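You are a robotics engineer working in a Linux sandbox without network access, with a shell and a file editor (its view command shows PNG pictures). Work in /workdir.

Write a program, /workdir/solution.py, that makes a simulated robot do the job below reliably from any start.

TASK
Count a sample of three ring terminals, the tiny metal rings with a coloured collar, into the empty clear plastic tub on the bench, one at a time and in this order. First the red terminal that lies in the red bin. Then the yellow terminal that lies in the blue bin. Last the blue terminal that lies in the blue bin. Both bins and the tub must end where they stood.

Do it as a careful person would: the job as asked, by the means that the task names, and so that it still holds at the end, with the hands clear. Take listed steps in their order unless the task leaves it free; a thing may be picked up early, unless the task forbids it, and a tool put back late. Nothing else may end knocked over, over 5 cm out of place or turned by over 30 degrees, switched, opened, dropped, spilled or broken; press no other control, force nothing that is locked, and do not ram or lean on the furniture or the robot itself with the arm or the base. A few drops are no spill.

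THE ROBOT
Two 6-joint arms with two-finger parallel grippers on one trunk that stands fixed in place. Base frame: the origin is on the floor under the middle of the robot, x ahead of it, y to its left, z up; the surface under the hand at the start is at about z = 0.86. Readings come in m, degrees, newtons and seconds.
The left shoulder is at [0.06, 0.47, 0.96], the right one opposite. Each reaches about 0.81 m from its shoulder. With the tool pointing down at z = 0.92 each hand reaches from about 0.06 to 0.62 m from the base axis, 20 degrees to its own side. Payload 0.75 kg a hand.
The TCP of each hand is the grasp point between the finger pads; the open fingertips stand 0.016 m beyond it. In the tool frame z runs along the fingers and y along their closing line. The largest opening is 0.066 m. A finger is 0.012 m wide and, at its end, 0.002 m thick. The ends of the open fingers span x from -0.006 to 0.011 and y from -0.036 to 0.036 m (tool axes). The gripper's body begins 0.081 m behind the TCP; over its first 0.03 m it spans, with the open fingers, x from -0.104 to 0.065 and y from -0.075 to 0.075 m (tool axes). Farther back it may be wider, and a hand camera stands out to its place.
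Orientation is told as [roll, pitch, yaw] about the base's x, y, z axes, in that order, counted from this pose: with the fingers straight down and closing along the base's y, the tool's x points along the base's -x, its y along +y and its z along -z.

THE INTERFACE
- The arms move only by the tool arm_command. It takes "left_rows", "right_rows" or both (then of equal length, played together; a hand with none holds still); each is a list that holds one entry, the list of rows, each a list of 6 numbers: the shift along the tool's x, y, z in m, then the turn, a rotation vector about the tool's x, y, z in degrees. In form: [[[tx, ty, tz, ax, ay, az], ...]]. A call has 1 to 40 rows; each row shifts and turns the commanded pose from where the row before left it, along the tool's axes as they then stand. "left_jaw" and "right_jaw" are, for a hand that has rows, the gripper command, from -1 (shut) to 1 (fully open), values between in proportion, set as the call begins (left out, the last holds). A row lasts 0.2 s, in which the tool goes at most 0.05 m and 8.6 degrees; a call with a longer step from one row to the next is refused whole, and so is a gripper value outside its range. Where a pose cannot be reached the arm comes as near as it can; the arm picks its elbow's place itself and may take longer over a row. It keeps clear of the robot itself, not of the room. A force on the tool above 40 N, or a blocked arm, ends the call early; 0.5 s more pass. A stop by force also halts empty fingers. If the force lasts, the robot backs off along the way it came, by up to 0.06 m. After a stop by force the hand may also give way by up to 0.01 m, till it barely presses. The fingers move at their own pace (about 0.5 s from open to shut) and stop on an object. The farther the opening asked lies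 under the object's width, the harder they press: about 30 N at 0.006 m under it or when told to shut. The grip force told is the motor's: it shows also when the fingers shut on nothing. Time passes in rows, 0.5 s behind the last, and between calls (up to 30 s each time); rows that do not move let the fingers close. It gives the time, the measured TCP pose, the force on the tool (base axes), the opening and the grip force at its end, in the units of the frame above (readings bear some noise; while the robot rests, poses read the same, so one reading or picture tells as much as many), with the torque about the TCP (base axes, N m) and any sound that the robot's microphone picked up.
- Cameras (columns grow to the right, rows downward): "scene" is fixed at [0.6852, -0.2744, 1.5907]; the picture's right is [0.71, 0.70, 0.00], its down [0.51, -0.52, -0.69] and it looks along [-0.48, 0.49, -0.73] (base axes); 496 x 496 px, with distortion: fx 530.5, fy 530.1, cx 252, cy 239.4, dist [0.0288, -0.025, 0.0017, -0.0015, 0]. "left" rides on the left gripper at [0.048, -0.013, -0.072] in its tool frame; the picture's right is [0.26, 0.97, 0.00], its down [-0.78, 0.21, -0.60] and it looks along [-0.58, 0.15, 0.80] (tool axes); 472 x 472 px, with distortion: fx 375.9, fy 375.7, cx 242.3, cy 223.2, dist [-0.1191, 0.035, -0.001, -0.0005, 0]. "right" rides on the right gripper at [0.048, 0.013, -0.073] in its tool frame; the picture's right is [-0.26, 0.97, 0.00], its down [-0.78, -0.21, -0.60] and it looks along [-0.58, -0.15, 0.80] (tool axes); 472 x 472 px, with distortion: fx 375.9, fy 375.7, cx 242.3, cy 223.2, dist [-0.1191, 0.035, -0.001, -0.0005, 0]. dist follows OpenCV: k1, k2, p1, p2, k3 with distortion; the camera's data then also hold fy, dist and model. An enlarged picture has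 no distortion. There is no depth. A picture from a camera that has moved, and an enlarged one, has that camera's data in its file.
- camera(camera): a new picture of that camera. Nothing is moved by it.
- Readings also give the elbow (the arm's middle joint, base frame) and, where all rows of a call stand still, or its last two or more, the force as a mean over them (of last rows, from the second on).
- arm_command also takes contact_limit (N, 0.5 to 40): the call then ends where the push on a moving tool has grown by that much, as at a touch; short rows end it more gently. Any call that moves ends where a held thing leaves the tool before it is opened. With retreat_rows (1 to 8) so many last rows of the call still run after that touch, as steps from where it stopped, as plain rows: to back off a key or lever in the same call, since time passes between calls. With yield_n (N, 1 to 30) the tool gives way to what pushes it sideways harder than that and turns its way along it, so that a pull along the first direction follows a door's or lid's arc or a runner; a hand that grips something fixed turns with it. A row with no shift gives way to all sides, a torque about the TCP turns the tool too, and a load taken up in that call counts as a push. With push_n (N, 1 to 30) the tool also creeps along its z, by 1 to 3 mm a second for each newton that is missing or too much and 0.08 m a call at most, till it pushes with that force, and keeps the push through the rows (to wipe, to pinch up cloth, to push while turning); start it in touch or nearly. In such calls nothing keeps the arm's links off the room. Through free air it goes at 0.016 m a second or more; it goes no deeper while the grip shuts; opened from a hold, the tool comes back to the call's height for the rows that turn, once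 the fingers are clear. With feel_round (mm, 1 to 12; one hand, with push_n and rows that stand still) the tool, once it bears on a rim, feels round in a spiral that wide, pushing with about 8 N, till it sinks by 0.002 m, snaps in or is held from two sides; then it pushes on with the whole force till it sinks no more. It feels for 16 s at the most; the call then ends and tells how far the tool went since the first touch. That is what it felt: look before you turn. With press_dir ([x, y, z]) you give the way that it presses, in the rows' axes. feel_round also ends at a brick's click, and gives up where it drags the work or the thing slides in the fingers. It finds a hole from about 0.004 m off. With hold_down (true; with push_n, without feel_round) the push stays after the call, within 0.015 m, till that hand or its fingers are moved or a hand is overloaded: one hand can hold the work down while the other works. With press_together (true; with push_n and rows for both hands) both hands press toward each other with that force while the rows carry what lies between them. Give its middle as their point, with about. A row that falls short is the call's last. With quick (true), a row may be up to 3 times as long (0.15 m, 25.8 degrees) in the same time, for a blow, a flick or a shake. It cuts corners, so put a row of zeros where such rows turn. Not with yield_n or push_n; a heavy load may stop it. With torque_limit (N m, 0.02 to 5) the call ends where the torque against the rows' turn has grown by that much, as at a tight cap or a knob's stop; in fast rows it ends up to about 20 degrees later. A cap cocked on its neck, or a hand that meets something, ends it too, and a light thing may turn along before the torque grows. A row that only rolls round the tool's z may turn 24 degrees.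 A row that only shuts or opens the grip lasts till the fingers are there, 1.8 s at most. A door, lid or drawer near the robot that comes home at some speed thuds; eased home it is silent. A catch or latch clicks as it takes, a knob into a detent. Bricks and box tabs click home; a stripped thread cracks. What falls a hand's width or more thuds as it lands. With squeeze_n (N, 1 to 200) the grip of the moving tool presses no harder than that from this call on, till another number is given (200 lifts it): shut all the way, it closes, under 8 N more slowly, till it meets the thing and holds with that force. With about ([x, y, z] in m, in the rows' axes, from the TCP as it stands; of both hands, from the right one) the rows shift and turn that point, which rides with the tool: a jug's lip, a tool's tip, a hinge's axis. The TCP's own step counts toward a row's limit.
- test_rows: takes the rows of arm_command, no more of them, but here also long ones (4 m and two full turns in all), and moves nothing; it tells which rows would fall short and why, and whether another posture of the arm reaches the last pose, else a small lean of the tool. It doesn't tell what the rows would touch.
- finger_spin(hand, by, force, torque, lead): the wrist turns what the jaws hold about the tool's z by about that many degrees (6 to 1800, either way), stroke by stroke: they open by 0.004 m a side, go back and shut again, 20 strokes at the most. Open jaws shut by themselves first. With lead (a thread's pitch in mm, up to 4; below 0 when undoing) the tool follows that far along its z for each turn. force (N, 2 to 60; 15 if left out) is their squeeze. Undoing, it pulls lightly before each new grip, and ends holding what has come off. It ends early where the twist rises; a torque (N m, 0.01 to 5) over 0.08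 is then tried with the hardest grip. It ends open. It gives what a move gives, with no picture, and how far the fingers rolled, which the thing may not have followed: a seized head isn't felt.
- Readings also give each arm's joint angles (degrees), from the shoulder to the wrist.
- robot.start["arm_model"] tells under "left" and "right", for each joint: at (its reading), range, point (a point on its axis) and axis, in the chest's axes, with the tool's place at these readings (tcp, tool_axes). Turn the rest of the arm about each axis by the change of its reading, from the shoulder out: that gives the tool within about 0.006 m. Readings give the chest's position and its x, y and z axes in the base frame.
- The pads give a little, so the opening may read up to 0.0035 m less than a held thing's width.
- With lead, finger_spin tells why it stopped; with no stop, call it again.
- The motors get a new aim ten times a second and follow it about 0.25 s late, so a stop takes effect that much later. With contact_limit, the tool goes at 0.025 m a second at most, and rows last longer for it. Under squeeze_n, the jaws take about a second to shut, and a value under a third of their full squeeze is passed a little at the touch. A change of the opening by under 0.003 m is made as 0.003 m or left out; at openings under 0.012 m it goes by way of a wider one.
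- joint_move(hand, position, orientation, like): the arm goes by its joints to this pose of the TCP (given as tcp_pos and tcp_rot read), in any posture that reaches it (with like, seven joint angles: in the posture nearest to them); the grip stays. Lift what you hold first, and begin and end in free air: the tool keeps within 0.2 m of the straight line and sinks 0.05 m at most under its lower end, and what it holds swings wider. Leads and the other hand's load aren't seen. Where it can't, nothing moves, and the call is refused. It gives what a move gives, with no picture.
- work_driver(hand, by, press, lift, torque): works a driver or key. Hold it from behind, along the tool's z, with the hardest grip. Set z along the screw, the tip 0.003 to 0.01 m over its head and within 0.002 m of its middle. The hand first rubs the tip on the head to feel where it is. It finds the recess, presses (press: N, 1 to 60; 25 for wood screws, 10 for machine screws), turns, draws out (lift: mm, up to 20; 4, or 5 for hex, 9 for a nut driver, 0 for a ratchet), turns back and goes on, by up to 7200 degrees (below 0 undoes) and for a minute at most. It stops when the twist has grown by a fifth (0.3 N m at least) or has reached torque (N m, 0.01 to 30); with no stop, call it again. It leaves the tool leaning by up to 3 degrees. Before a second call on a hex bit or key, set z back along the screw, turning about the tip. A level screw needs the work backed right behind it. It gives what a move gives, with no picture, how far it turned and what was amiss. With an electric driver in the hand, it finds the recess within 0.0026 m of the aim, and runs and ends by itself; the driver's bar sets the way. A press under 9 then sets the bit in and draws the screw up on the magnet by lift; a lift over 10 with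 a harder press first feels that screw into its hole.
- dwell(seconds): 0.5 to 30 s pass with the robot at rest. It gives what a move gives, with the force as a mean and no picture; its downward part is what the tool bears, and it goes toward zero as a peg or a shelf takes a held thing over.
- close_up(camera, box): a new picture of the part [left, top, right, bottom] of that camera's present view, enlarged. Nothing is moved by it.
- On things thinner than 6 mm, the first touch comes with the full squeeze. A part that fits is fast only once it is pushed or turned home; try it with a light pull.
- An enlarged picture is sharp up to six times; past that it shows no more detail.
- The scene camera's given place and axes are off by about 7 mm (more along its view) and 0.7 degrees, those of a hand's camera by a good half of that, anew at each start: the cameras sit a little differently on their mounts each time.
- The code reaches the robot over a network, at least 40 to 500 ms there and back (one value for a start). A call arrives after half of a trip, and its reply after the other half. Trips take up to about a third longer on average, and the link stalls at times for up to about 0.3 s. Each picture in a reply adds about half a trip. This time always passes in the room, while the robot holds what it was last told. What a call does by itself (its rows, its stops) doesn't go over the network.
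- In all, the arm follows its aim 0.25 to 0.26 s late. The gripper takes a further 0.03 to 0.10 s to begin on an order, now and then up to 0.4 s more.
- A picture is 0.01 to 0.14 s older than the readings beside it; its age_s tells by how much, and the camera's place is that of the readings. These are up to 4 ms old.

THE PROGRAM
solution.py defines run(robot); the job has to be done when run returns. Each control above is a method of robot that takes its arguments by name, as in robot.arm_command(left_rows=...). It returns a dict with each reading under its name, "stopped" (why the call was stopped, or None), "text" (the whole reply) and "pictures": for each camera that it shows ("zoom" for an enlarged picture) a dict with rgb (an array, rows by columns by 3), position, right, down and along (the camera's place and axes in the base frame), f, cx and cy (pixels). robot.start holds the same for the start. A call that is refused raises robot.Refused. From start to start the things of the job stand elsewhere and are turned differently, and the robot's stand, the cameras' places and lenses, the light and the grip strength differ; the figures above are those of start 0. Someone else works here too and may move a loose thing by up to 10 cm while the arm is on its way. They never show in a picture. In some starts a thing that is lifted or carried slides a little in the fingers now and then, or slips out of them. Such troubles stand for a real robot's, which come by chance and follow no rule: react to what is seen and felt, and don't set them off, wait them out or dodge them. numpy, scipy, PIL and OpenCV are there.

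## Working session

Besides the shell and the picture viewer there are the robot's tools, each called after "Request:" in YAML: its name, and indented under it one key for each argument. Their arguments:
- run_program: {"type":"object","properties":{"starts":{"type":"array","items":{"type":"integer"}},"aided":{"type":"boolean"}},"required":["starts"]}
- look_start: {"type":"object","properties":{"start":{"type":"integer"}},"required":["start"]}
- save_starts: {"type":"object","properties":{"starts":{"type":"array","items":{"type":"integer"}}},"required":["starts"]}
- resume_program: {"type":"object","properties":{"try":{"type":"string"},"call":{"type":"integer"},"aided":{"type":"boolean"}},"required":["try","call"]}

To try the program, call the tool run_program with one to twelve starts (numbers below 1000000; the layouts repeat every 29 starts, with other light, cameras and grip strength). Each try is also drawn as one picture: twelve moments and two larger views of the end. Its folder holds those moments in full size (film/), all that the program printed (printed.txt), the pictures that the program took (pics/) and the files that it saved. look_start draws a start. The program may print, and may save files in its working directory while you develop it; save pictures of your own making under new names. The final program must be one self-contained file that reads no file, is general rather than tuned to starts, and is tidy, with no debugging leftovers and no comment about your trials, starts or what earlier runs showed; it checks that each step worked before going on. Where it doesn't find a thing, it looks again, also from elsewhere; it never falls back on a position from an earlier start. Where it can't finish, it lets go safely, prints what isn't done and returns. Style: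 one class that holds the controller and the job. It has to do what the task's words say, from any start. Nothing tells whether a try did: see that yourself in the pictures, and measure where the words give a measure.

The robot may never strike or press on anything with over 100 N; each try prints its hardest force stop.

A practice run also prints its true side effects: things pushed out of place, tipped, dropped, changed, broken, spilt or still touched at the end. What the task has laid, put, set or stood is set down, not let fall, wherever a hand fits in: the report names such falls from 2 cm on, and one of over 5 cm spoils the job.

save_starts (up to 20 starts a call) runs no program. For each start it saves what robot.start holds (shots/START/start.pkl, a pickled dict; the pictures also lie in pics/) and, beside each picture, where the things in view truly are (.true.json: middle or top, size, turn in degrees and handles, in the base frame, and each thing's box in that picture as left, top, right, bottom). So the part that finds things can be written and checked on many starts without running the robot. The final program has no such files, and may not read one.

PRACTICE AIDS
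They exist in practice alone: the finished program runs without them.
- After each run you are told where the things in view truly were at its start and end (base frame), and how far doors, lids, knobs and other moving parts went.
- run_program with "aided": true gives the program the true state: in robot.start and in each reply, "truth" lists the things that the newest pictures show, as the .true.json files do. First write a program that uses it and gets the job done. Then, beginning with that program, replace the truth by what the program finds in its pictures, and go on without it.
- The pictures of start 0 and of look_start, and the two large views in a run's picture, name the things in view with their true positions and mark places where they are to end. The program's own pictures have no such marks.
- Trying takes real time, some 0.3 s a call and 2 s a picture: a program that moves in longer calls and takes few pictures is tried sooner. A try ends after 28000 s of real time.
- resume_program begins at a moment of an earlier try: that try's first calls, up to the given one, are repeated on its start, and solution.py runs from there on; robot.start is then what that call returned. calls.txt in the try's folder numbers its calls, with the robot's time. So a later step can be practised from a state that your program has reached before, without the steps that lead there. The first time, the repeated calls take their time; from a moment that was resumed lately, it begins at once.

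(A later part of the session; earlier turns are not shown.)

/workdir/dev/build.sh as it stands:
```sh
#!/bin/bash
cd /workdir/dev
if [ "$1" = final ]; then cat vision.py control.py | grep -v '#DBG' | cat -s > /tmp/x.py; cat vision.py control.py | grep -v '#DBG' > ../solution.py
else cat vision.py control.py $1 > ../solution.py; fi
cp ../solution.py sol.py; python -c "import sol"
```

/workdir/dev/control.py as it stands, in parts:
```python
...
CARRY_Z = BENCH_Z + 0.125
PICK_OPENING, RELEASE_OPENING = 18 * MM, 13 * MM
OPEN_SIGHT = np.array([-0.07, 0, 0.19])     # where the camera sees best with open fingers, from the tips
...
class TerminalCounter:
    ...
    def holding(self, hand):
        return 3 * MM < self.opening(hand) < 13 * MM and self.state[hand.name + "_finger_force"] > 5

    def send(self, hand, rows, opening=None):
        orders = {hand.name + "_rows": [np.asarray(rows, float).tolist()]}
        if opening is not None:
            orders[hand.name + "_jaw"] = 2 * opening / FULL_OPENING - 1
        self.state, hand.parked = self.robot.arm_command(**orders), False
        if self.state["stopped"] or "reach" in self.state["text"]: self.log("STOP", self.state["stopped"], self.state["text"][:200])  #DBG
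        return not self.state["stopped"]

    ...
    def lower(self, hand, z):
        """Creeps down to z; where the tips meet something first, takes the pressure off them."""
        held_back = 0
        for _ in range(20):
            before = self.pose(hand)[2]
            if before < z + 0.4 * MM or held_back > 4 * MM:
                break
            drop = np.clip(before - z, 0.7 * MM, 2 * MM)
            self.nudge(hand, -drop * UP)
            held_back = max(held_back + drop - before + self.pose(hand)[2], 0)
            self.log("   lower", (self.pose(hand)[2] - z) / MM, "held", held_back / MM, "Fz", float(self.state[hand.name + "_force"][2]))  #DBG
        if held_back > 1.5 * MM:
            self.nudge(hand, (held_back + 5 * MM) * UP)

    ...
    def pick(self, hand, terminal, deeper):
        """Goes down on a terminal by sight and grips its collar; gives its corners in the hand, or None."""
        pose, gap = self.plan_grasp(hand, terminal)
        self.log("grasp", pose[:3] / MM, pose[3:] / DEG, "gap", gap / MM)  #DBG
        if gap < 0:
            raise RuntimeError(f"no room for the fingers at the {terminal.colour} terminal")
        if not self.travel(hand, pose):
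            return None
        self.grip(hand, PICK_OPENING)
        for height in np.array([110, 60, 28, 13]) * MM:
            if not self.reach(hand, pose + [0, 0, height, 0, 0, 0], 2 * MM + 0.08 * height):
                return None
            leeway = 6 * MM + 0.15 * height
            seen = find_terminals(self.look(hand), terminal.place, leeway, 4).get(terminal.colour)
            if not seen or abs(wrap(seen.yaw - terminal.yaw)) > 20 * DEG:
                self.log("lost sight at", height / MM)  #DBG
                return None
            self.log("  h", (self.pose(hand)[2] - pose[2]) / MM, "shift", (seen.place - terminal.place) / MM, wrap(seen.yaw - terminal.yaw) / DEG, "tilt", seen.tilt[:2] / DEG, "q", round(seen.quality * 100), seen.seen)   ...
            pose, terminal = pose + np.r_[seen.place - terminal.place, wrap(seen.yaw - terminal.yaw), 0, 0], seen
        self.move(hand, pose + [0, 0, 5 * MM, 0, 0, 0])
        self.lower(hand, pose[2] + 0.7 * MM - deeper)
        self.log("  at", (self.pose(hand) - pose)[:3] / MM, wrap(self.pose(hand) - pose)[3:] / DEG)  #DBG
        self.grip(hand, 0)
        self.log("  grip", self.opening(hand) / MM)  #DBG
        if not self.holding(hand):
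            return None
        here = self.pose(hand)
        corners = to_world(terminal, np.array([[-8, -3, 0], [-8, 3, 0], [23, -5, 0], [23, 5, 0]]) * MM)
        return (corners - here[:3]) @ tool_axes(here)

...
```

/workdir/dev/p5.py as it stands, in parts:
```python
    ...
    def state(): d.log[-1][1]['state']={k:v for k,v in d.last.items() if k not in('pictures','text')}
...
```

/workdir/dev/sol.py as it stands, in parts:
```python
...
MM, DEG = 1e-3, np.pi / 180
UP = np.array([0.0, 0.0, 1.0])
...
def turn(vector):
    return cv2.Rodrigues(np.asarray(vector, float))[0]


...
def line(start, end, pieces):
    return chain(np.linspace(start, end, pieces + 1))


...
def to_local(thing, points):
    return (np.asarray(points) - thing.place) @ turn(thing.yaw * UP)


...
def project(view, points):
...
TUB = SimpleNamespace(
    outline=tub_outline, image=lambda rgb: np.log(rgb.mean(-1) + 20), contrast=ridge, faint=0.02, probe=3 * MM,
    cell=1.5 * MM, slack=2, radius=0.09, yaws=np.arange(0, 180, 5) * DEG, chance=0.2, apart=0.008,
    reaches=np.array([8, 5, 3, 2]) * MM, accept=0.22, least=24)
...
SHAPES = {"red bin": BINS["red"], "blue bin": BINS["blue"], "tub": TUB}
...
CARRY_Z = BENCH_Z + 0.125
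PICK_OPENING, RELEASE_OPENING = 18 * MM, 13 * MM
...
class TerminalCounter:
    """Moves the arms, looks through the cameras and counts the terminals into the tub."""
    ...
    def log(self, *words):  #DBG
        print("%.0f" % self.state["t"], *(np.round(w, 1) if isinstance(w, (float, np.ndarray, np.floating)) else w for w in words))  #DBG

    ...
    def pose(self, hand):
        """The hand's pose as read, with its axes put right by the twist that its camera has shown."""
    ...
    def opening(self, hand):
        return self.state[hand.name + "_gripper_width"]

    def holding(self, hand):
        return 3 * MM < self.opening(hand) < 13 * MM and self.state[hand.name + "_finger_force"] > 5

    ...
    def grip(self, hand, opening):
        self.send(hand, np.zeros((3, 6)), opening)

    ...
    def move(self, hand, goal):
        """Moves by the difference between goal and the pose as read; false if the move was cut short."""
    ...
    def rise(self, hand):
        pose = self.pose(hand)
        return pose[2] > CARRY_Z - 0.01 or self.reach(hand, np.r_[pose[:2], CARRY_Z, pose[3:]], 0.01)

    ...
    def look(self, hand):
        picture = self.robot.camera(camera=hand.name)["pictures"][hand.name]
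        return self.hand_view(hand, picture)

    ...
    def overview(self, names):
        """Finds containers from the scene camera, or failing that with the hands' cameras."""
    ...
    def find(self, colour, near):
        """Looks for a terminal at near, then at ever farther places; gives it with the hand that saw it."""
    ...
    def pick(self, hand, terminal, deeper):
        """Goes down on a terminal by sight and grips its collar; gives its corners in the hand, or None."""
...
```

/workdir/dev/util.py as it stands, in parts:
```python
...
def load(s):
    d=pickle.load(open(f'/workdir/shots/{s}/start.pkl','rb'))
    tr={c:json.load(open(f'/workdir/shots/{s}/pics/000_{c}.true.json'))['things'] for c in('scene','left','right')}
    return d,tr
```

Request:
resume_program:
  try: "runs/007_start1"
  call: 19

```text
start 1: the program ran to its end; ended at 54 s after 18 calls; force stops 0; side effects: none; picture: runs/008_start1/film.png
truly, at the start (base frame, m): ring terminal middle [0.321, 0.27, 0.867], turned -90.0 degrees; weighing tub middle [0.287, -0.013, 0.89], turned 13.0 degrees; ring terminal middle [0.32, -0.19, 0.867], turned -90.0 degrees; ring terminal middle [0.32, -0.15, 0.867], turned -90.0 degrees; blue COUNT bin middle [0.32, -0.17, 0.905], turned -90.0 degrees; red REJECTS bin middle [0.32, 0.27, 0.905], turned -90.0 degrees; sleeved busbar middle [0.485, -0.185, 0.869], turned -92.0 degrees; sleeved busbar middle [0.537, -0.185, 0.869], turned -92.0 degrees; sponge middle [0.51, -0.36, 0.876]; press lever middle [0.568, 0.344, 1.14], turned to -0.0 degrees (shut 0.0, open 70.0); test splice middle [0.477, 0.35, 0.868], turned -89.0 degrees; sleeved busbar middle [0.589, -0.185, 0.869], turned -87.0 degrees; press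 ram middle [0.565, 0.38, 1.015], slid to -0.0 (shut 0.0, open 0.038); oven temperature dial middle [0.675, -0.035, 0.96], turned to 0.0 degrees (shut 0.0, open 240.0)
truly, at the end (base frame, m): ring terminal middle [0.385, 0.244, 0.867], turned -124.0 degrees; weighing tub middle [0.287, -0.013, 0.89], turned 13.0 degrees; ring terminal middle [0.32, -0.19, 0.867], turned -90.0 degrees; ring terminal middle [0.32, -0.15, 0.867], turned -90.0 degrees; red REJECTS bin middle [0.32, 0.27, 0.905], turned -90.0 degrees; test splice middle [0.477, 0.35, 0.868], turned -89.0 degrees; press ram middle [0.565, 0.38, 1.015], slid to -0.0 (shut 0.0, open 0.038); press lever middle [0.568, 0.344, 1.14], turned to -0.0 degrees (shut 0.0, open 70.0); test splice middle [0.477, 0.5, 0.868], turned -94.0 degrees; digital scale tare button middle [0.514, -0.605, 0.879], slid to -0.0 (shut 0.0, open 0.002); sponge middle [0.51, -0.36, 0.876]; rubber stamp middle [0.52, -0.72, 0.899], turned -85.0 degrees; oven tray middle [0.72, 0.127, 0.925], slid to 0.0 (shut 0.0, open 0.165); blue COUNT bin middle [0.32, -0.17, 0.905], turned -90.0 degrees; digital scale middle [0.6, -0.55, 0.869], turned -90.0 degrees; oven temperature dial middle [0.675, -0.035, 0.96], turned to 0.0 degrees (shut 0.0, open 240.0)
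truly, parts that move: press lever turns from 0 (shut) to 70 (open) degrees: -0 at the start, -0 to -0 on the way, -0 at the end; press ram slides from 0 (shut) to 38 (open) mm: -0 at the start, -0 to -0 on the way, -0 at the end; oven temperature dial turns from 0 (shut) to 240 (open) degrees: 0 at the start, 0 to 0 on the way, 0 at the end; oven tray slides from 0 (shut) to 165 (open) mm: 0 at the start, 0 to 0 on the way, 0 at the end; digital scale tare button slides from 0 (shut) to 2 (open) mm: -0 at the start, -0 to -0 on the way, -0 at the end
grip 25.7 0.0055 26.1 None
up 27.2 0.0055 26.0 None
side 28.7 0.0055 25.7 None
side 30.8 0.0055 26.7 None
side 33.0 0.0055 26.2 None
dwell 43.8 0.0055 25.6 None
rise 46.2 0.0055 25.9 None
49 STOP stopped in row 7 (left hand): the held thing left the tool; the commanded pose is now the measured one t: 48.9
left_tcp_pos: [0.3442, 0.2966, 1.0061]
left_tcp_rot: [-1.5, 0.0, 51.8]
left_force: [3.9, -1.7, 2.1]
left_torque: [0.1, 0.35, -0.04]
left_gripper_width: 0.0
left_finger_force: 20.3
left_joint a
side 48.9 0.0 20.3 stopped in row 7 (left hand): the held thing left the tool; the commanded pose is now the measured one
side 53.6 0.0 20.4 None
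```

```bash
cd /workdir/runs/008_start1; python - <<'E'
import cv2,glob,numpy as np
f=sorted(glob.glob('pics/*zoom*.png'))
print(f)
ims=[cv2.imread(x) for x in f][:8]
cv2.imwrite('/workdir/m.png',np.vstack([np.hstack(ims[:4]),np.hstack(ims[4:8])]))
E
```

```text
['pics/025_zoom.png', 'pics/027_zoom.png', 'pics/029_zoom.png', 'pics/032_zoom.png', 'pics/034_zoom.png', 'pics/037_zoom.png', 'pics/040_zoom.png', 'pics/043_zoom.png', 'pics/045_zoom.png']
```

View /workdir/m.png

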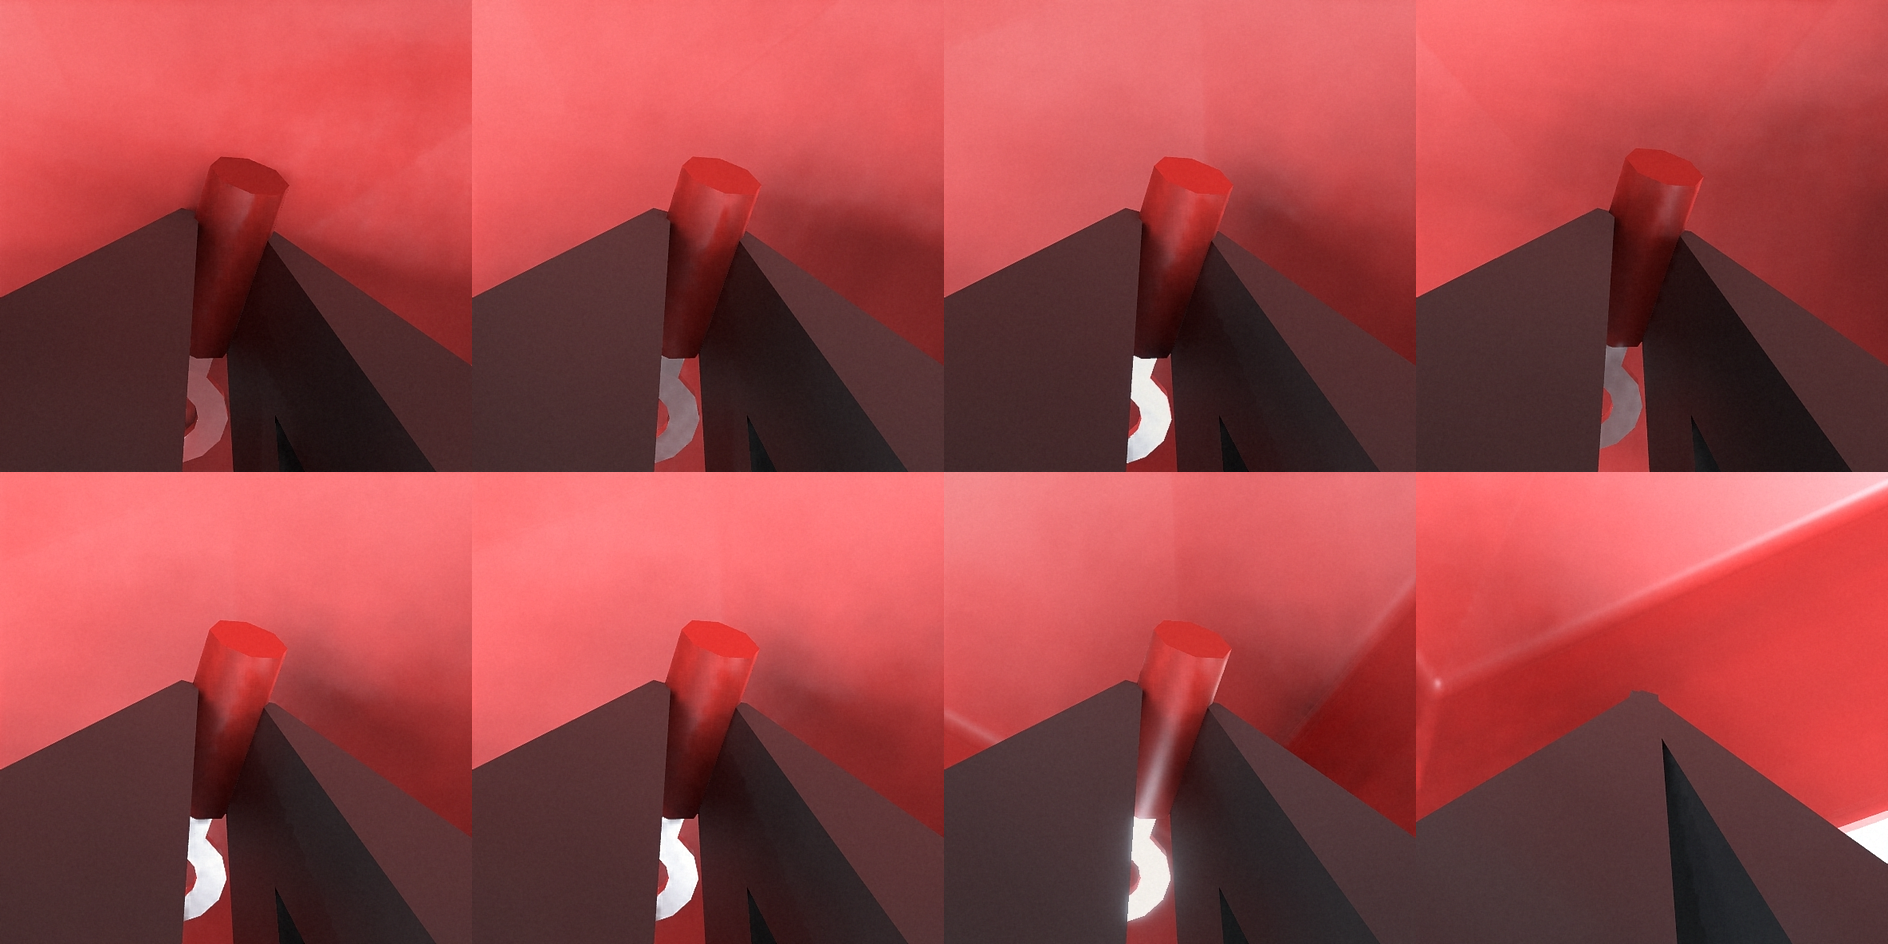

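```bash
cd /workdir/dev; cat > p7.py <<'E'

def run(robot):
    c=TerminalCounter(robot); log=c.log; c.log=lambda *a:None
    c.overview(SHAPES); near=c.things['red bin'].place
    send=robot.arm_command
    for k in range(6):
        sq=(8,200)[k%2]
        robot.arm_command=lambda **kw:send(**kw,squeeze_n=sq)
        try:
            h,t=c.find('red',near); log('found',to_local(c.things['red bin'],t.place)/MM,t.yaw/DEG,t.tilt/DEG,round(t.quality*100),'from drop',np.linalg.norm((t.place-near)[:2])/MM)
            robot.close_up(camera=h.name,box=[int(x) for x in np.r_[project(c.look(h),t.place)-45,project(c.look(h),t.place)+45].clip(0,471)])
            near=t.place
            if c.pick(h,t,1.5*MM) is None: log('pick failed'); c.grip(h,PICK_OPENING); continue
        except RuntimeError as e: print(e); break
        log('sq',sq,c.opening(h)/MM,c.state[h.name+'_finger_force'])
        B=c.things['red bin'].place
        robot.close_up(camera=h.name,box=[190,90,350,250])
        c.rise(h)
        for j in range(4):
            if not c.holding(h): break
            c.move(h,np.r_[B[:2]+[0.03*(-1)**j,0.02*(-1)**j],CARRY_Z,0.3*(-1)**j,0,0])
        near=c.pose(h)[:3]
        robot.close_up(camera=h.name,box=[190,90,350,250])
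        log('held' if c.holding(h) else 'LOST in move',j,c.opening(h)/MM)
        if c.holding(h):
            c.move(h,np.r_[B[:2],CARRY_Z,0,0,0]); near=c.pose(h)[:3]; c.grip(h,PICK_OPENING)
    import pickle; pickle.dump(c.dump, open("dump.pkl", "wb"))
E
./build.sh p7.py
```

```text
(no output)
```

Request:
run_program:
  starts: [1]

```text
start 1: the program ran to its end; ended at 213 s after 192 calls; force stops 0; side effects: none; picture: runs/009_start1/film.png
truly, at the start (base frame, m): ring terminal middle [0.321, 0.27, 0.867], turned -90.0 degrees; weighing tub middle [0.287, -0.013, 0.89], turned 13.0 degrees; ring terminal middle [0.32, -0.19, 0.867], turned -90.0 degrees; ring terminal middle [0.32, -0.15, 0.867], turned -90.0 degrees; blue COUNT bin middle [0.32, -0.17, 0.905], turned -90.0 degrees; red REJECTS bin middle [0.32, 0.27, 0.905], turned -90.0 degrees; sleeved busbar middle [0.485, -0.185, 0.869], turned -92.0 degrees; sleeved busbar middle [0.537, -0.185, 0.869], turned -92.0 degrees; sponge middle [0.51, -0.36, 0.876]; press lever middle [0.568, 0.344, 1.14], turned to -0.0 degrees (shut 0.0, open 70.0); test splice middle [0.477, 0.35, 0.868], turned -89.0 degrees; sleeved busbar middle [0.589, -0.185, 0.869], turned -87.0 degrees; press ram middle [0.565, 0.38, 1.015], slid to -0.0 (shut 0.0, open 0.038); oven temperature dial middle [0.675, -0.035, 0.96], turned to 0.0 degrees (shut 0.0, open 240.0)
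truly, at the end (base frame, m): ring terminal middle [0.33, 0.272, 0.867], turned -91.0 degrees; weighing tub middle [0.287, -0.013, 0.89], turned 13.0 degrees; ring terminal middle [0.32, -0.19, 0.867], turned -90.0 degrees; ring terminal middle [0.32, -0.15, 0.867], turned -90.0 degrees; red REJECTS bin middle [0.321, 0.267, 0.905], turned -90.0 degrees; test splice middle [0.477, 0.35, 0.868], turned -89.0 degrees; test splice middle [0.477, 0.5, 0.868], turned -94.0 degrees; digital scale tare button middle [0.514, -0.605, 0.879], slid to -0.0 (shut 0.0, open 0.002); sponge middle [0.51, -0.36, 0.876]; rubber stamp middle [0.52, -0.72, 0.899], turned -85.0 degrees; blue COUNT bin middle [0.32, -0.17, 0.905], turned -90.0 degrees; digital scale middle [0.6, -0.55, 0.869], turned -90.0 degrees; oven tray middle [0.72, 0.127, 0.925], slid to 0.0 (shut 0.0, open 0.165)
truly, parts that move: press lever turns from 0 (shut) to 70 (open) degrees: -0 at the start, -0 to -0 on the way, -0 at the end; press ram slides from 0 (shut) to 38 (open) mm: -0 at the start, -0 to -0 on the way, -0 at the end; oven temperature dial turns from 0 (shut) to 240 (open) degrees: 0 at the start, 0 to 0 on the way, 0 at the end; counter reset button slides from 0 (shut) to 3 (open) mm: -0 at the start, -0 to -0 on the way, -0 at the end; oven tray slides from 0 (shut) to 165 (open) mm: 0 at the start, 0 to 0 on the way, 0 at the end; digital scale tare button slides from 0 (shut) to 2 (open) mm: -0 at the start, -0 to -0 on the way, -0 at the end
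11 found [-11.2  -1.7   2.3] 2.4 [-0.2  0.8  0. ] 70 from drop 21.8
32 sq 8 6.1 10.1
42 held 3 6.1
48 found [-10.3   1.1   3.1] 2.8 [-0.3  0.8  0. ] 70 from drop 6.5
65 sq 200 5.5 25.9
74 held 3 5.5
80 found [-6.7  0.4  2.7] -2.1 [-0.3  1.2  0. ] 70 from drop 2.1
100 sq 8 6.1 7.9
110 held 3 6.1
116 found [-11.7  -0.1   3.8] 2.1 [-0.3  0.9  0. ] 70 from drop 7.9
132 sq 200 5.5 26.1
141 held 3 5.5
147 found [-13.2  -1.6   2.9] 3.8 [-0.1  1.   0. ] 69 from drop 8.5
168 sq 8 6.1 8.2
178 held 3 6.1
183 found [-14.   -0.7   3.2] 0.9 [-0.3  1.1  0. ] 68 from drop 9.2
200 sq 200 5.5 26.5
210 held 3 5.5
```

```bash
cd /workdir/runs/009_start1; python - <<'E'
import cv2,glob,numpy as np
f=sorted(glob.glob('pics/*zoom*.png'))
ims=[cv2.imread(x)[100:400,90:390] for x in f]
print(len(ims))
cv2.imwrite('/workdir/m.png',np.vstack([np.hstack(ims[k::3]) for k in(1,2)]))
E
```

```text
18
```

View /workdir/m.png

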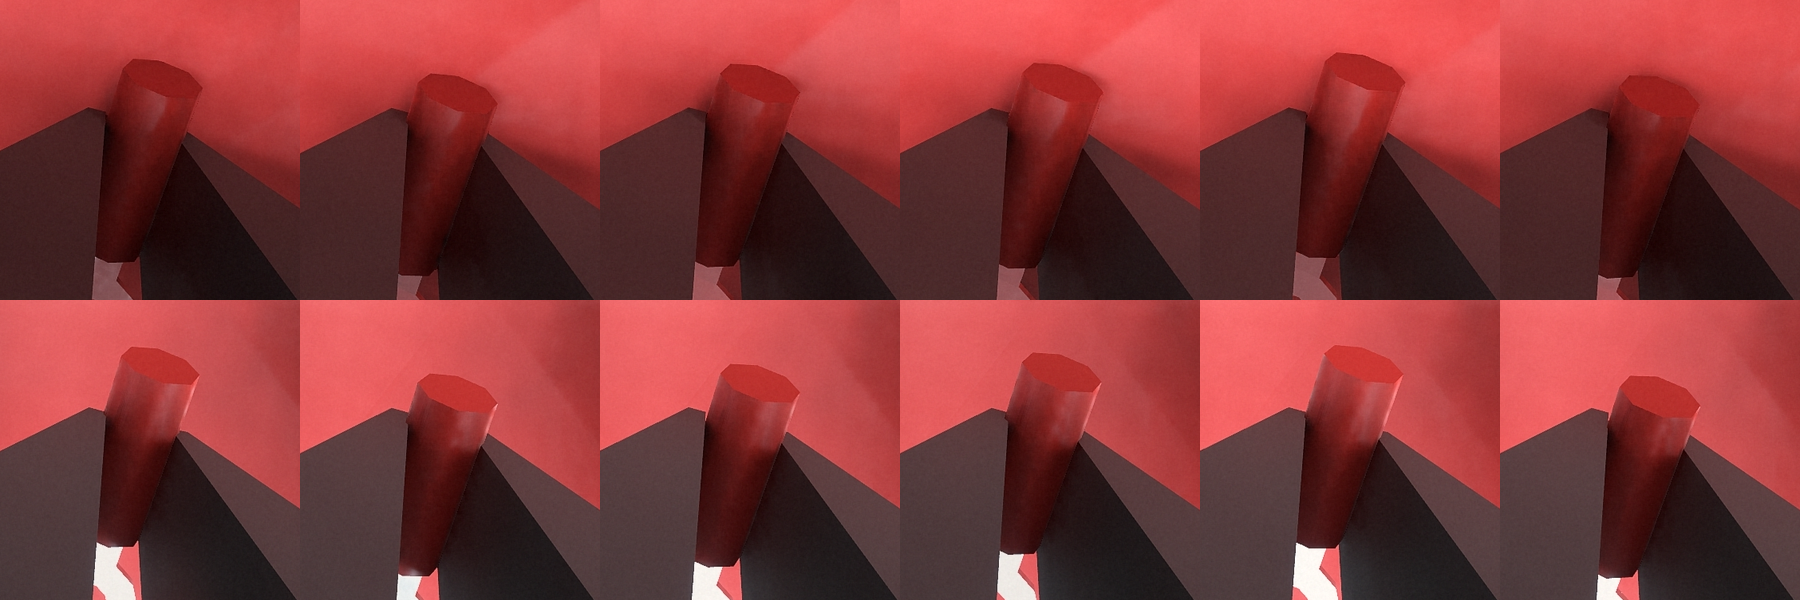

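```bash
cd /workdir/dev; python - <<'E'
s=open('control.py').read()
s=s.replace("self.robot.arm_command(**orders), False","self.robot.arm_command(squeeze_n=SQUEEZE, **orders), False")
s=s.replace("PICK_OPENING, RELEASE","SQUEEZE = 7                                 # newtons\nPICK_OPENING, RELEASE",1)
s=s.replace('''self.state[hand.name + "_finger_force"] > 5''','''self.state[hand.name + "_finger_force"] > 3''')
s=s.replace("held_back > 4 * MM:","held_back > 3 * MM:")
s=s.replace("self.lower(hand, pose[2] + 0.7 * MM - deeper)","self.lower(hand, pose[2] - 4 * MM - deeper)")
s=s.replace('''self.log("   lower", (self.pose(hand)[2] - z) / MM, "held", held_back / MM, "Fz", float(self.state[hand.name + "_force"][2]))  #DBG''','''print("(%.1f %.1f %.0f)" % ((self.pose(hand)[2] - z) / MM, held_back / MM, self.state[hand.name + "_force"][2]), end="")  #DBG''')
s=s.replace('self.state["text"][:200])','"" if self.state["stopped"] else self.state["text"][:150].replace("\\n", " "))')
open('control.py','w').write(s)
E
./build.sh
```

```text
(no output)
```

Request:
run_program:
  starts: [1,0]

```text
start 1: the program ran to its end; ended at 172 s after 124 calls; force stops 0; side effects: none; picture: runs/010_start1/film.png
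truly, at the start (base frame, m): ring terminal middle [0.321, 0.27, 0.867], turned -90.0 degrees; weighing tub middle [0.287, -0.013, 0.89], turned 13.0 degrees; ring terminal middle [0.32, -0.19, 0.867], turned -90.0 degrees; ring terminal middle [0.32, -0.15, 0.867], turned -90.0 degrees; blue COUNT bin middle [0.32, -0.17, 0.905], turned -90.0 degrees; red REJECTS bin middle [0.32, 0.27, 0.905], turned -90.0 degrees; sleeved busbar middle [0.485, -0.185, 0.869], turned -92.0 degrees; sleeved busbar middle [0.537, -0.185, 0.869], turned -92.0 degrees; sponge middle [0.51, -0.36, 0.876]; press lever middle [0.568, 0.344, 1.14], turned to -0.0 degrees (shut 0.0, open 70.0); test splice middle [0.477, 0.35, 0.868], turned -89.0 degrees; sleeved busbar middle [0.589, -0.185, 0.869], turned -87.0 degrees; press ram middle [0.565, 0.38, 1.015], slid to -0.0 (shut 0.0, open 0.038); oven temperature dial middle [0.675, -0.035, 0.96], turned to 0.0 degrees (shut 0.0, open 240.0)
truly, at the end (base frame, m): ring terminal middle [0.258, -0.025, 0.867], turned -155.0 degrees; weighing tub middle [0.287, -0.013, 0.89], turned 13.0 degrees; ring terminal middle [0.329, -0.007, 0.867], turned -64.0 degrees; ring terminal middle [0.287, -0.017, 0.867], turned 14.0 degrees; test splice middle [0.477, 0.5, 0.868], turned -94.0 degrees; red REJECTS bin middle [0.319, 0.271, 0.905], turned -90.0 degrees; digital scale tare button middle [0.514, -0.605, 0.879], slid to -0.0 (shut 0.0, open 0.002); test splice middle [0.477, 0.35, 0.868], turned -89.0 degrees; sponge middle [0.51, -0.36, 0.876]; rubber stamp middle [0.52, -0.72, 0.899], turned -85.0 degrees; blue COUNT bin middle [0.319, -0.17, 0.905], turned -90.0 degrees; digital scale middle [0.6, -0.55, 0.869], turned -90.0 degrees
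truly, parts that move: press lever turns from 0 (shut) to 70 (open) degrees: -0 at the start, -0 to -0 on the way, -0 at the end; press ram slides from 0 (shut) to 38 (open) mm: -0 at the start, -0 to -0 on the way, -0 at the end; oven temperature dial turns from 0 (shut) to 240 (open) degrees: 0 at the start, 0 to 0 on the way, 0 at the end; counter reset button slides from 0 (shut) to 3 (open) mm: -0 at the start, -0 to -0 on the way, -0 at the end; oven tray slides from 0 (shut) to 165 (open) mm: 0 at the start, 0 to 0 on the way, 0 at the end; oven switch turns from -25 (shut) to 25 (open) degrees: -25 at the start, -25 to -25 on the way, -25 at the end; digital scale tare button slides from 0 (shut) to 2 (open) mm: -0 at the start, -0 to -0 on the way, -0 at the end; printer switch turns from -25 (shut) to 25 (open) degrees: -25 at the start, -25 to -25 on the way, -25 at the end
t [ 3.3 -2.7 -4.5] q 60 24
(24.6 0.0 -2)(23.3 0.7 -0)(22.2 1.7 0)(20.2 1.6 0)(19.8 3.3 4)59 locate tub l [285.3  -9.2 859.6] moved [3.1 5.1 1.5] drift -2.8 twist [ 2.5 -2.2 -1.8] q 52 81
59 scan red [252. -12. 866.] -65 q73
69 mount right [ 0.5 -0.2 -0.7] 54.5
69 locate blue bin r [ 316.3 -170.4  860.3] moved [ 7.1 -8.7  0.3] drift 1.0 twist [-0.7 -0.2 -1. ] q 73 57
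69 scan yellow [ 306. -188.  868.] -1 q63 blue [ 305. -151.  863.] 3 q55
69 grasp [ 308.4 -187.6  868.2] [-0.8  0.   0. ] gap 8.8
76   h 119.0 shift [ 0.8 -0.4 -0.8] -0.0 tilt [0.6 0.9] q 67 48
78   h 63.3 shift [ 3.6 -1.2 -2.7] -0.2 tilt [ 0.7 -0.1] q 67 48
80   h 29.0 shift [ 0.6 -0.3 -0.4] -0.2 tilt [ 1.1 -0.3] q 66 48
81   h 12.5 shift [ 0.3 -0.5 -0.3] 0.2 tilt [0.8 0.4] q 64 48
(6.0 0.2 6)(4.9 1.1 6)(4.2 2.4 13)(4.1 4.3 16)86   at [-0.6 -2.4  0.2] [ 0.1 -0.4  0.1]
89   grip 6.1
98 locate tub r [285.7 -12.  858. ] moved [ 0.4 -2.7 -1.6] drift -0.9 twist [ 0.5 -0.3 -0.1] q 60 51
98 release [287.8 -20.7 865.6] [103.5  -6.4  -6.4] gap 11.3 local [-0.  -8.9  7.6]
101 STOP stopped in row 2 (right hand): the held thing left the tool; the commanded pose is now the measured one 
109 scan yellow [321.  -5. 863.] 27 q51 red [252. -11. 860.] -64 q39
112 locate blue bin r [ 315.2 -171.1  860.9] moved [-1.1 -0.7  0.5] drift 0.9 twist [-1.  -0.3 -1. ] q 73 54
112 scan blue [ 304. -153.  864.] 3 q57
112 grasp [ 306.8 -153.1  864.4] [3.2 2.9 0.8] gap 6.6
120   h 117.0 shift [3.5 1.6 2.8] -3.4 tilt [-0.3  0.5] q 62 48
122   h 62.6 shift [1.3 1.4 2.5] -0.8 tilt [ 0.1 -1. ] q 65 48
124   h 28.3 shift [ 0.7 -0.1 -3. ] 0.0 tilt [ 0.6 -0.9] q 68 48
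125   h 13.6 shift [ 0.1 -0.2 -0.7] -0.1 tilt [ 0.8 -0.4] q 69 48
(5.6 0.0 6)(3.7 0.1 6)(2.5 0.9 10)(2.4 2.8 14)(2.3 4.7 16)131   at [-0.3 -0.4 -1.3] [ 0.1 -0.4  0.2]
134   grip 6.1
143 locate tub r [286.4 -12.1 858.1] moved [ 0.7 -0.1  0.1] drift -0.7 twist [ 0.4 -0.5 -0.4] q 56 53
143 release [288.5 -21.1 863.7] [103.5  -8.7   2.3] gap 11.0 local [-0.1 -9.2  5.6]
149 locate tub r [285.4 -12.5 858.9] moved [-1.  -0.4  0.8] drift -0.3 twist [ 1.1 -0.  -0.1] q 60 36
153 locate tub r [284.8 -14.2 858.6] moved [-0.6 -1.7 -0.3] drift -0.4 twist [0.8 0.8 0.2] q 62 29
(4.7 0.0 5)(4.4 1.7 4)(2.7 2.1 5)(1.5 2.9 6)(-0.1 2.8 7)166 locate tub r [287.1 -10.3 859.6] moved [2.4 3.9 1.1] drift 0.9 twist [ 0.9 -0.9 -0.7] q 45 78
166 scan blue [289. -24. 868.] 104 q70 red [255. -16. 869.] -65 q69 yellow [317. -14. 864.] 26 q69
The red, the yellow and the blue terminal are in the tub.

start 0: the program ran to its end; ended at 149 s after 76 calls; force stops 0; side effects: none; picture: runs/010_start0/film.png
truly, at the start (base frame, m): ring terminal middle [0.37, 0.32, 0.867], turned -90.0 degrees; weighing tub middle [0.303, 0.108, 0.89], turned -7.0 degrees; ring terminal middle [0.37, -0.14, 0.867], turned -90.0 degrees; ring terminal middle [0.37, -0.1, 0.867], turned -90.0 degrees; blue COUNT bin middle [0.37, -0.12, 0.905], turned -90.0 degrees; red REJECTS bin middle [0.37, 0.32, 0.905], turned -90.0 degrees; sleeved busbar middle [0.535, -0.135, 0.869], turned -92.0 degrees; press lever middle [0.618, 0.394, 1.14], turned to -0.0 degrees (shut 0.0, open 70.0); sleeved busbar middle [0.587, -0.135, 0.869], turned -92.0 degrees; test splice middle [0.527, 0.4, 0.868], turned -89.0 degrees; sleeved busbar middle [0.639, -0.135, 0.869], turned -87.0 degrees; sponge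 middle [0.56, -0.31, 0.876]
truly, at the end (base frame, m): ring terminal middle [0.271, 0.122, 0.867], turned 175.0 degrees; weighing tub middle [0.303, 0.108, 0.89], turned -7.0 degrees; ring terminal middle [0.306, -0.11, 0.867], turned -107.0 degrees; ring terminal middle [0.37, -0.1, 0.867], turned -90.0 degrees; red REJECTS bin middle [0.369, 0.32, 0.905], turned -90.0 degrees; test splice middle [0.527, 0.55, 0.868], turned -94.0 degrees; test splice middle [0.527, 0.4, 0.868], turned -89.0 degrees; digital scale tare button middle [0.564, -0.555, 0.879], slid to -0.0 (shut 0.0, open 0.002); rubber stamp middle [0.57, -0.67, 0.899], turned -85.0 degrees; sponge middle [0.56, -0.31, 0.876]; digital scale middle [0.65, -0.5, 0.869], turned -90.0 degrees; blue COUNT bin middle [0.37, -0.12, 0.905], turned -90.0 degrees
truly, parts that move: press lever turns from 0 (shut) to 70 (open) degrees: -0 at the start, -0 to -0 on the way, -0 at the end; press ram slides from 0 (shut) to 38 (open) mm: -0 at the start, -0 to -0 on the way, -0 at the end; oven tray slides from 0 (shut) to 165 (open) mm: 0 at the start, 0 to 0 on the way, 0 at the end; oven temperature dial turns from 0 (shut) to 240 (open) degrees: 0 at the start, 0 to 0 on the way, 0 at the end; oven switch turns from -25 (shut) to 25 (open) degrees: -25 at the start, -25 to -25 on the way, -25 at the end; printer switch turns from -25 (shut) to 25 (open) degrees: -25 at the start, -25 to -25 on the way, -25 at the end; print button slides from 0 (shut) to 3 (open) mm: -0 at the start, -0 to -0 on the way, -0 at the end; digital scale tare button slides from 0 (shut) to 2 (open) mm: -0 at the start, -0 to -0 on the way, -0 at the end
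8 scene red bin [389.  319.4 860. ] -0.0 58
8 scene blue bin [ 388.7 -117.8  860. ] -0.3 53
8 scene tub [321.4 107.8 860. ] 173.1 28
13 mount left [ 6.2  2.4 -4.6] 61.7
13 locate red bin l [377.1 333.4 863. ] moved [-11.9  14.    3. ] drift -1.1 twist [-4.7  0.8  1.1] q 76 55
13 scan red [363. 332. 865.] 3 q68
13 grasp [365.9 332.4 864.7] [3.3 0.  0. ] gap 2.7
22   h 111.6 shift [ 2.9 -3.4  5.7] -3.3 tilt [-0.5  0.2] q 67 48
25   h 62.2 shift [-1.3 -0.9  1.3] -1.1 tilt [ 0.  -0.9] q 66 48
27   h 28.6 shift [ 1.3 -1.5 -4.3] -0.3 tilt [-0.4 -1.6] q 68 42
29   h 11.6 shift [-1.1 -0.8 -2.5] -0.7 tilt [-0.9  0.2] q 69 48
(6.4 0.2 7)(4.7 0.5 8)(3.1 0.9 8)(2.8 2.6 13)(2.7 4.5 19)38   at [-2.7  2.2 -1.2] [-0.2  0.3  0.5]
40   grip 6.1
50 locate tub l [313.2 111.1 855.6] moved [-8.2  3.4 -4.4] drift -1.0 twist [-4.4  5.3  2.3] q 55 60
50 release [286.4 123.6 861.8] [263.1   7.8   4.5] gap 11.3 local [28.1 -9.1  6.3]
56 locate tub l [316.2 109.8 857.2] moved [ 3.1 -1.3  1.7] drift 0.2 twist [-4.1  5.1  2.1] q 53 42
58 locate tub l [309.7 115.8 863.2] moved [-6.5  5.9  6. ] drift 0.1 twist [-11.2   7.2   1.7] q 53 24
(1.3 0.2 -0)(1.1 1.3 1)(0.4 1.7 2)(0.0 2.1 4)75 locate tub l [327.2  82.8 849.9] moved [ 17.5 -32.9 -13.3] drift 0.4 twist [-9.   3.5  1. ] q 40 86
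75 scan red [290. 116. 868.] -93 q50
85 mount right [-0.6  3.9 -3.1] 54.3
85 locate blue bin r [ 367.4 -125.1  859.4] moved [-21.4  -7.3  -0.6] drift 2.0 twist [ 1.5  3.3 -2. ] q 74 47
85 scan yellow [ 358. -144.  865.] -1 q68 blue [ 361. -107.  865.] 0 q61
85 grasp [ 360.7 -144.2  865.3] [-1.2 -2.6 -1.5] gap 8.9
95   h 108.5 shift [3.5 1.9 0.7] 0.7 tilt [ 1.  -0.5] q 71 48
97   h 66.1 shift [ 3.1  0.3 -1.7] 0.3 tilt [ 1.3 -1.6] q 69 47
99 lost sight at 28.0
108 locate blue bin r [ 374.8 -123.8  860. ] moved [7.4 1.3 0.6] drift -0.6 twist [ 2.1  1.9 -1.5] q 73 51
108 scan yellow [ 298. -112.  868.] -18 q73 blue [ 362. -106.  863.] 2 q61
108 grasp [ 300.2 -112.3  869.5] [182.   0.  18.] gap 0.8
124 lost sight at 110.0
135 scan blue [ 366. -102.  865.] -0 q56
139 scan blue [ 362. -101.  865.] -2 q52
142 locate blue bin r [ 372.2 -123.6  861.2] moved [-2.5  0.2  1.2] drift -0.2 twist [ 1.9  1.7 -1.2] q 73 51
142 scan yellow [ 298. -111.  863.] -18 q80 blue [ 362. -106.  863.] 3 q63
142 grasp [ 299.9 -111.5  865. ] [ 2.3  3.9 14.5] gap -0.3
Not done: no room for the fingers at the yellow terminal. Terminals not in the tub: yellow, blue.
```

```bash
cd /workdir/runs; head -30 010_start1/printed.txt | cut -c1-200; cat > ../dev/dv.py <<'E'
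import sys,pickle
from sol import *
np.set_printoptions(precision=1,suppress=True,linewidth=200)
def loaddump(run):
    out=[]
    for t,h,v,pose,things in pickle.load(open(f'/workdir/runs/{run}/dump.pkl','rb')):
        v=SimpleNamespace(**v); v.raw=v.rgb; v.rgb=cv2.GaussianBlur(v.rgb.astype(np.float32),(0,0),0.7); v.free=v.free.astype(np.float32)
        out.append(SimpleNamespace(t=t,h=h,v=v,pose=pose,things={k:SimpleNamespace(**x) for k,x in things.items()}))
    return out
def draw(v,shape,place,yaw,tilt=(0,0,0),col=(0,255,0),img=None,sc=1):
    if img is None: img=cv2.resize(v.raw,None,fx=sc,fy=sc,interpolation=cv2.INTER_CUBIC)
    o=shape.outline((v.origin-place)@turn(yaw*UP))@turn(yaw*UP).T+place
    for a,b in project(v,(o-v.pivot)@turn(tilt)+v.pivot):
        f=lambda p:tuple(int(round(x*16)) for x in (p+.5)*sc-.5)
        cv2.line(img,f(a),f(a+(b-a)*.6),col,1,cv2.LINE_AA,4)
    return img
def save(ims,cols=4,n='/workdir/m.png'):
    h=max(i.shape[0] for i in ims); w=max(i.shape[1] for i in ims)
    ims=[cv2.copyMakeBorder(i,0,h-i.shape[0],0,w-i.shape[1],0) for i in ims]
    while len(ims)%cols: ims.append(ims[0]*0)
    cv2.imwrite(n,np.vstack([np.hstack(ims[i:i+cols]) for i in range(0,len(ims),cols)])[...,::-1])
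if __name__=='__main__':
    ims=[]
    for a in sys.argv[1:]:
        run,ts=a.split(':'); L=loaddump(run)
        for t in ts.split(','):
            d=min(L,key=lambda d:abs(d.t-float(t))); img=d.v.raw.copy()
            if 'tub' in d.things and np.linalg.norm((d.things['tub'].place-d.pose[:3])[:2])<0.15: draw(d.v,TUB,d.things['tub'].place,d.things['tub'].yaw,img=img)
            cv2.putText(img,'%s %.0f'%(run,d.t),(5,465),0,0.5,(255,255,0)); ims.append(img)
    save(ims)
E
cd ../dev; python dv.py 010_start0:50,56,58,75,108,124 010_start1:98,109,143,149,153,166
```

```text
7 scene red bin [308.7 287.7 860. ] -0.4 58
7 scene blue bin [ 309.2 -161.7  860. ] -0.4 48
7 scene tub [274.3  -1.9 860. ] 13.5 38
11 mount left [ 0.5 -4.1  5.1] 60.7
11 locate red bin l [314.7 268.2 860.4] moved [  6.  -19.5   0.4] drift 2.5 twist [ 2.2 -1.  -2.5] q 76 51
11 scan red [303. 268. 863.] 2 q67
11 grasp [305.3 267.8 863.4] [2. 0. 0.] gap 4.0
20   h 115.0 shift [ 4.3 -0.8  4. ] -1.3 tilt [-0.7  0.5] q 65 48
21   h 59.3 shift [2.1 1.5 0.3] 0.1 tilt [-0.2 -0.7] q 74 48
23   h 27.8 shift [ 0.3  0.3 -0.9] 0.4 tilt [-0.  -0.5] q 73 44
24   h 12.6 shift [-0.1 -0.1 -0.3] 0.1 tilt [-0.4 -0.4] q 75 48
(7.3 0.0 7)(5.0 0.0 7)(3.2 0.2 7)(2.7 1.7 16)(2.7 3.7 21)30   at [ 0.   1.7 -1.1] [0.3 0.4 0.3]
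32   grip 6.3
40 locate tub l [285.6  -8.3 860.8] moved [11.3 -6.5  0.8] drift -1.4 twist [ 2.9 -2.4 -1.1] q 56 69
40 release [256.7  -9.  866.3] [-76.5   2.3   8.7] gap 10.3 local [-28.2   6.1   5.6]
44 locate tub l [284.  -10.6 861.5] moved [-1.6 -2.3  0.7] drift 1.2 twist [ 4.7 -1.2 -2.4] q 36 34
46 locate tub l [282.2 -14.4 858.1] moved [-1.9 -3.8 -3.4] drift 2.2 twist [ 3.3 -2.7 -4.5] q 60 24
(24.6 0.0 -2)(23.3 0.7 -0)(22.2 1.7 0)(20.2 1.6 0)(19.8 3.3 4)59 locate tub l [285.3  -9.2 859.6] moved [3.1 5.1 1.5] drift -2.8 twist [ 2.5 -2.2 -1.8] q 52 81
59 scan red [252. -12. 866.] -65 q73
69 mount right [ 0.5 -0.2 -0.7] 54.5
69 locate blue bin r [ 316.3 -170.4  860.3] moved [ 7.1 -8.7  0.3] drift 1.0 twist [-0.7 -0.2 -1. ] q 73 57
69 scan yellow [ 306. -188.  868.] -1 q63 blue [ 305. -151.  863.] 3 q55
69 grasp [ 308.4 -187.6  868.2] [-0.8  0.   0. ] gap 8.8
76   h 119.0 shift [ 0.8 -0.4 -0.8] -0.0 tilt [0.6 0.9] q 67 48
78   h 63.3 shift [ 3.6 -1.2 -2.7] -0.2 tilt [ 0.7 -0.1] q 67 48
80   h 29.0 shift [ 0.6 -0.3 -0.4] -0.2 tilt [ 1.1 -0.3] q 66 48
81   h 12.5 shift [ 0.3 -0.5 -0.3] 0.2 tilt [0.8 0.4] q 64 48
(6.0 0.2 6)(4.9 1.1 6)(4.2 2.4 13)(4.1 4.3 16)86   at [-0.6 -2.4  0.2] [ 0.1 -0.4  0.1]
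89   grip 6.1
98 locate tub r [285.7 -12.  858. ] moved [ 0.4 -2.7 -1.6] drift -0.9 twist [ 0.5 -0.3 -0.1] q 60 51
```

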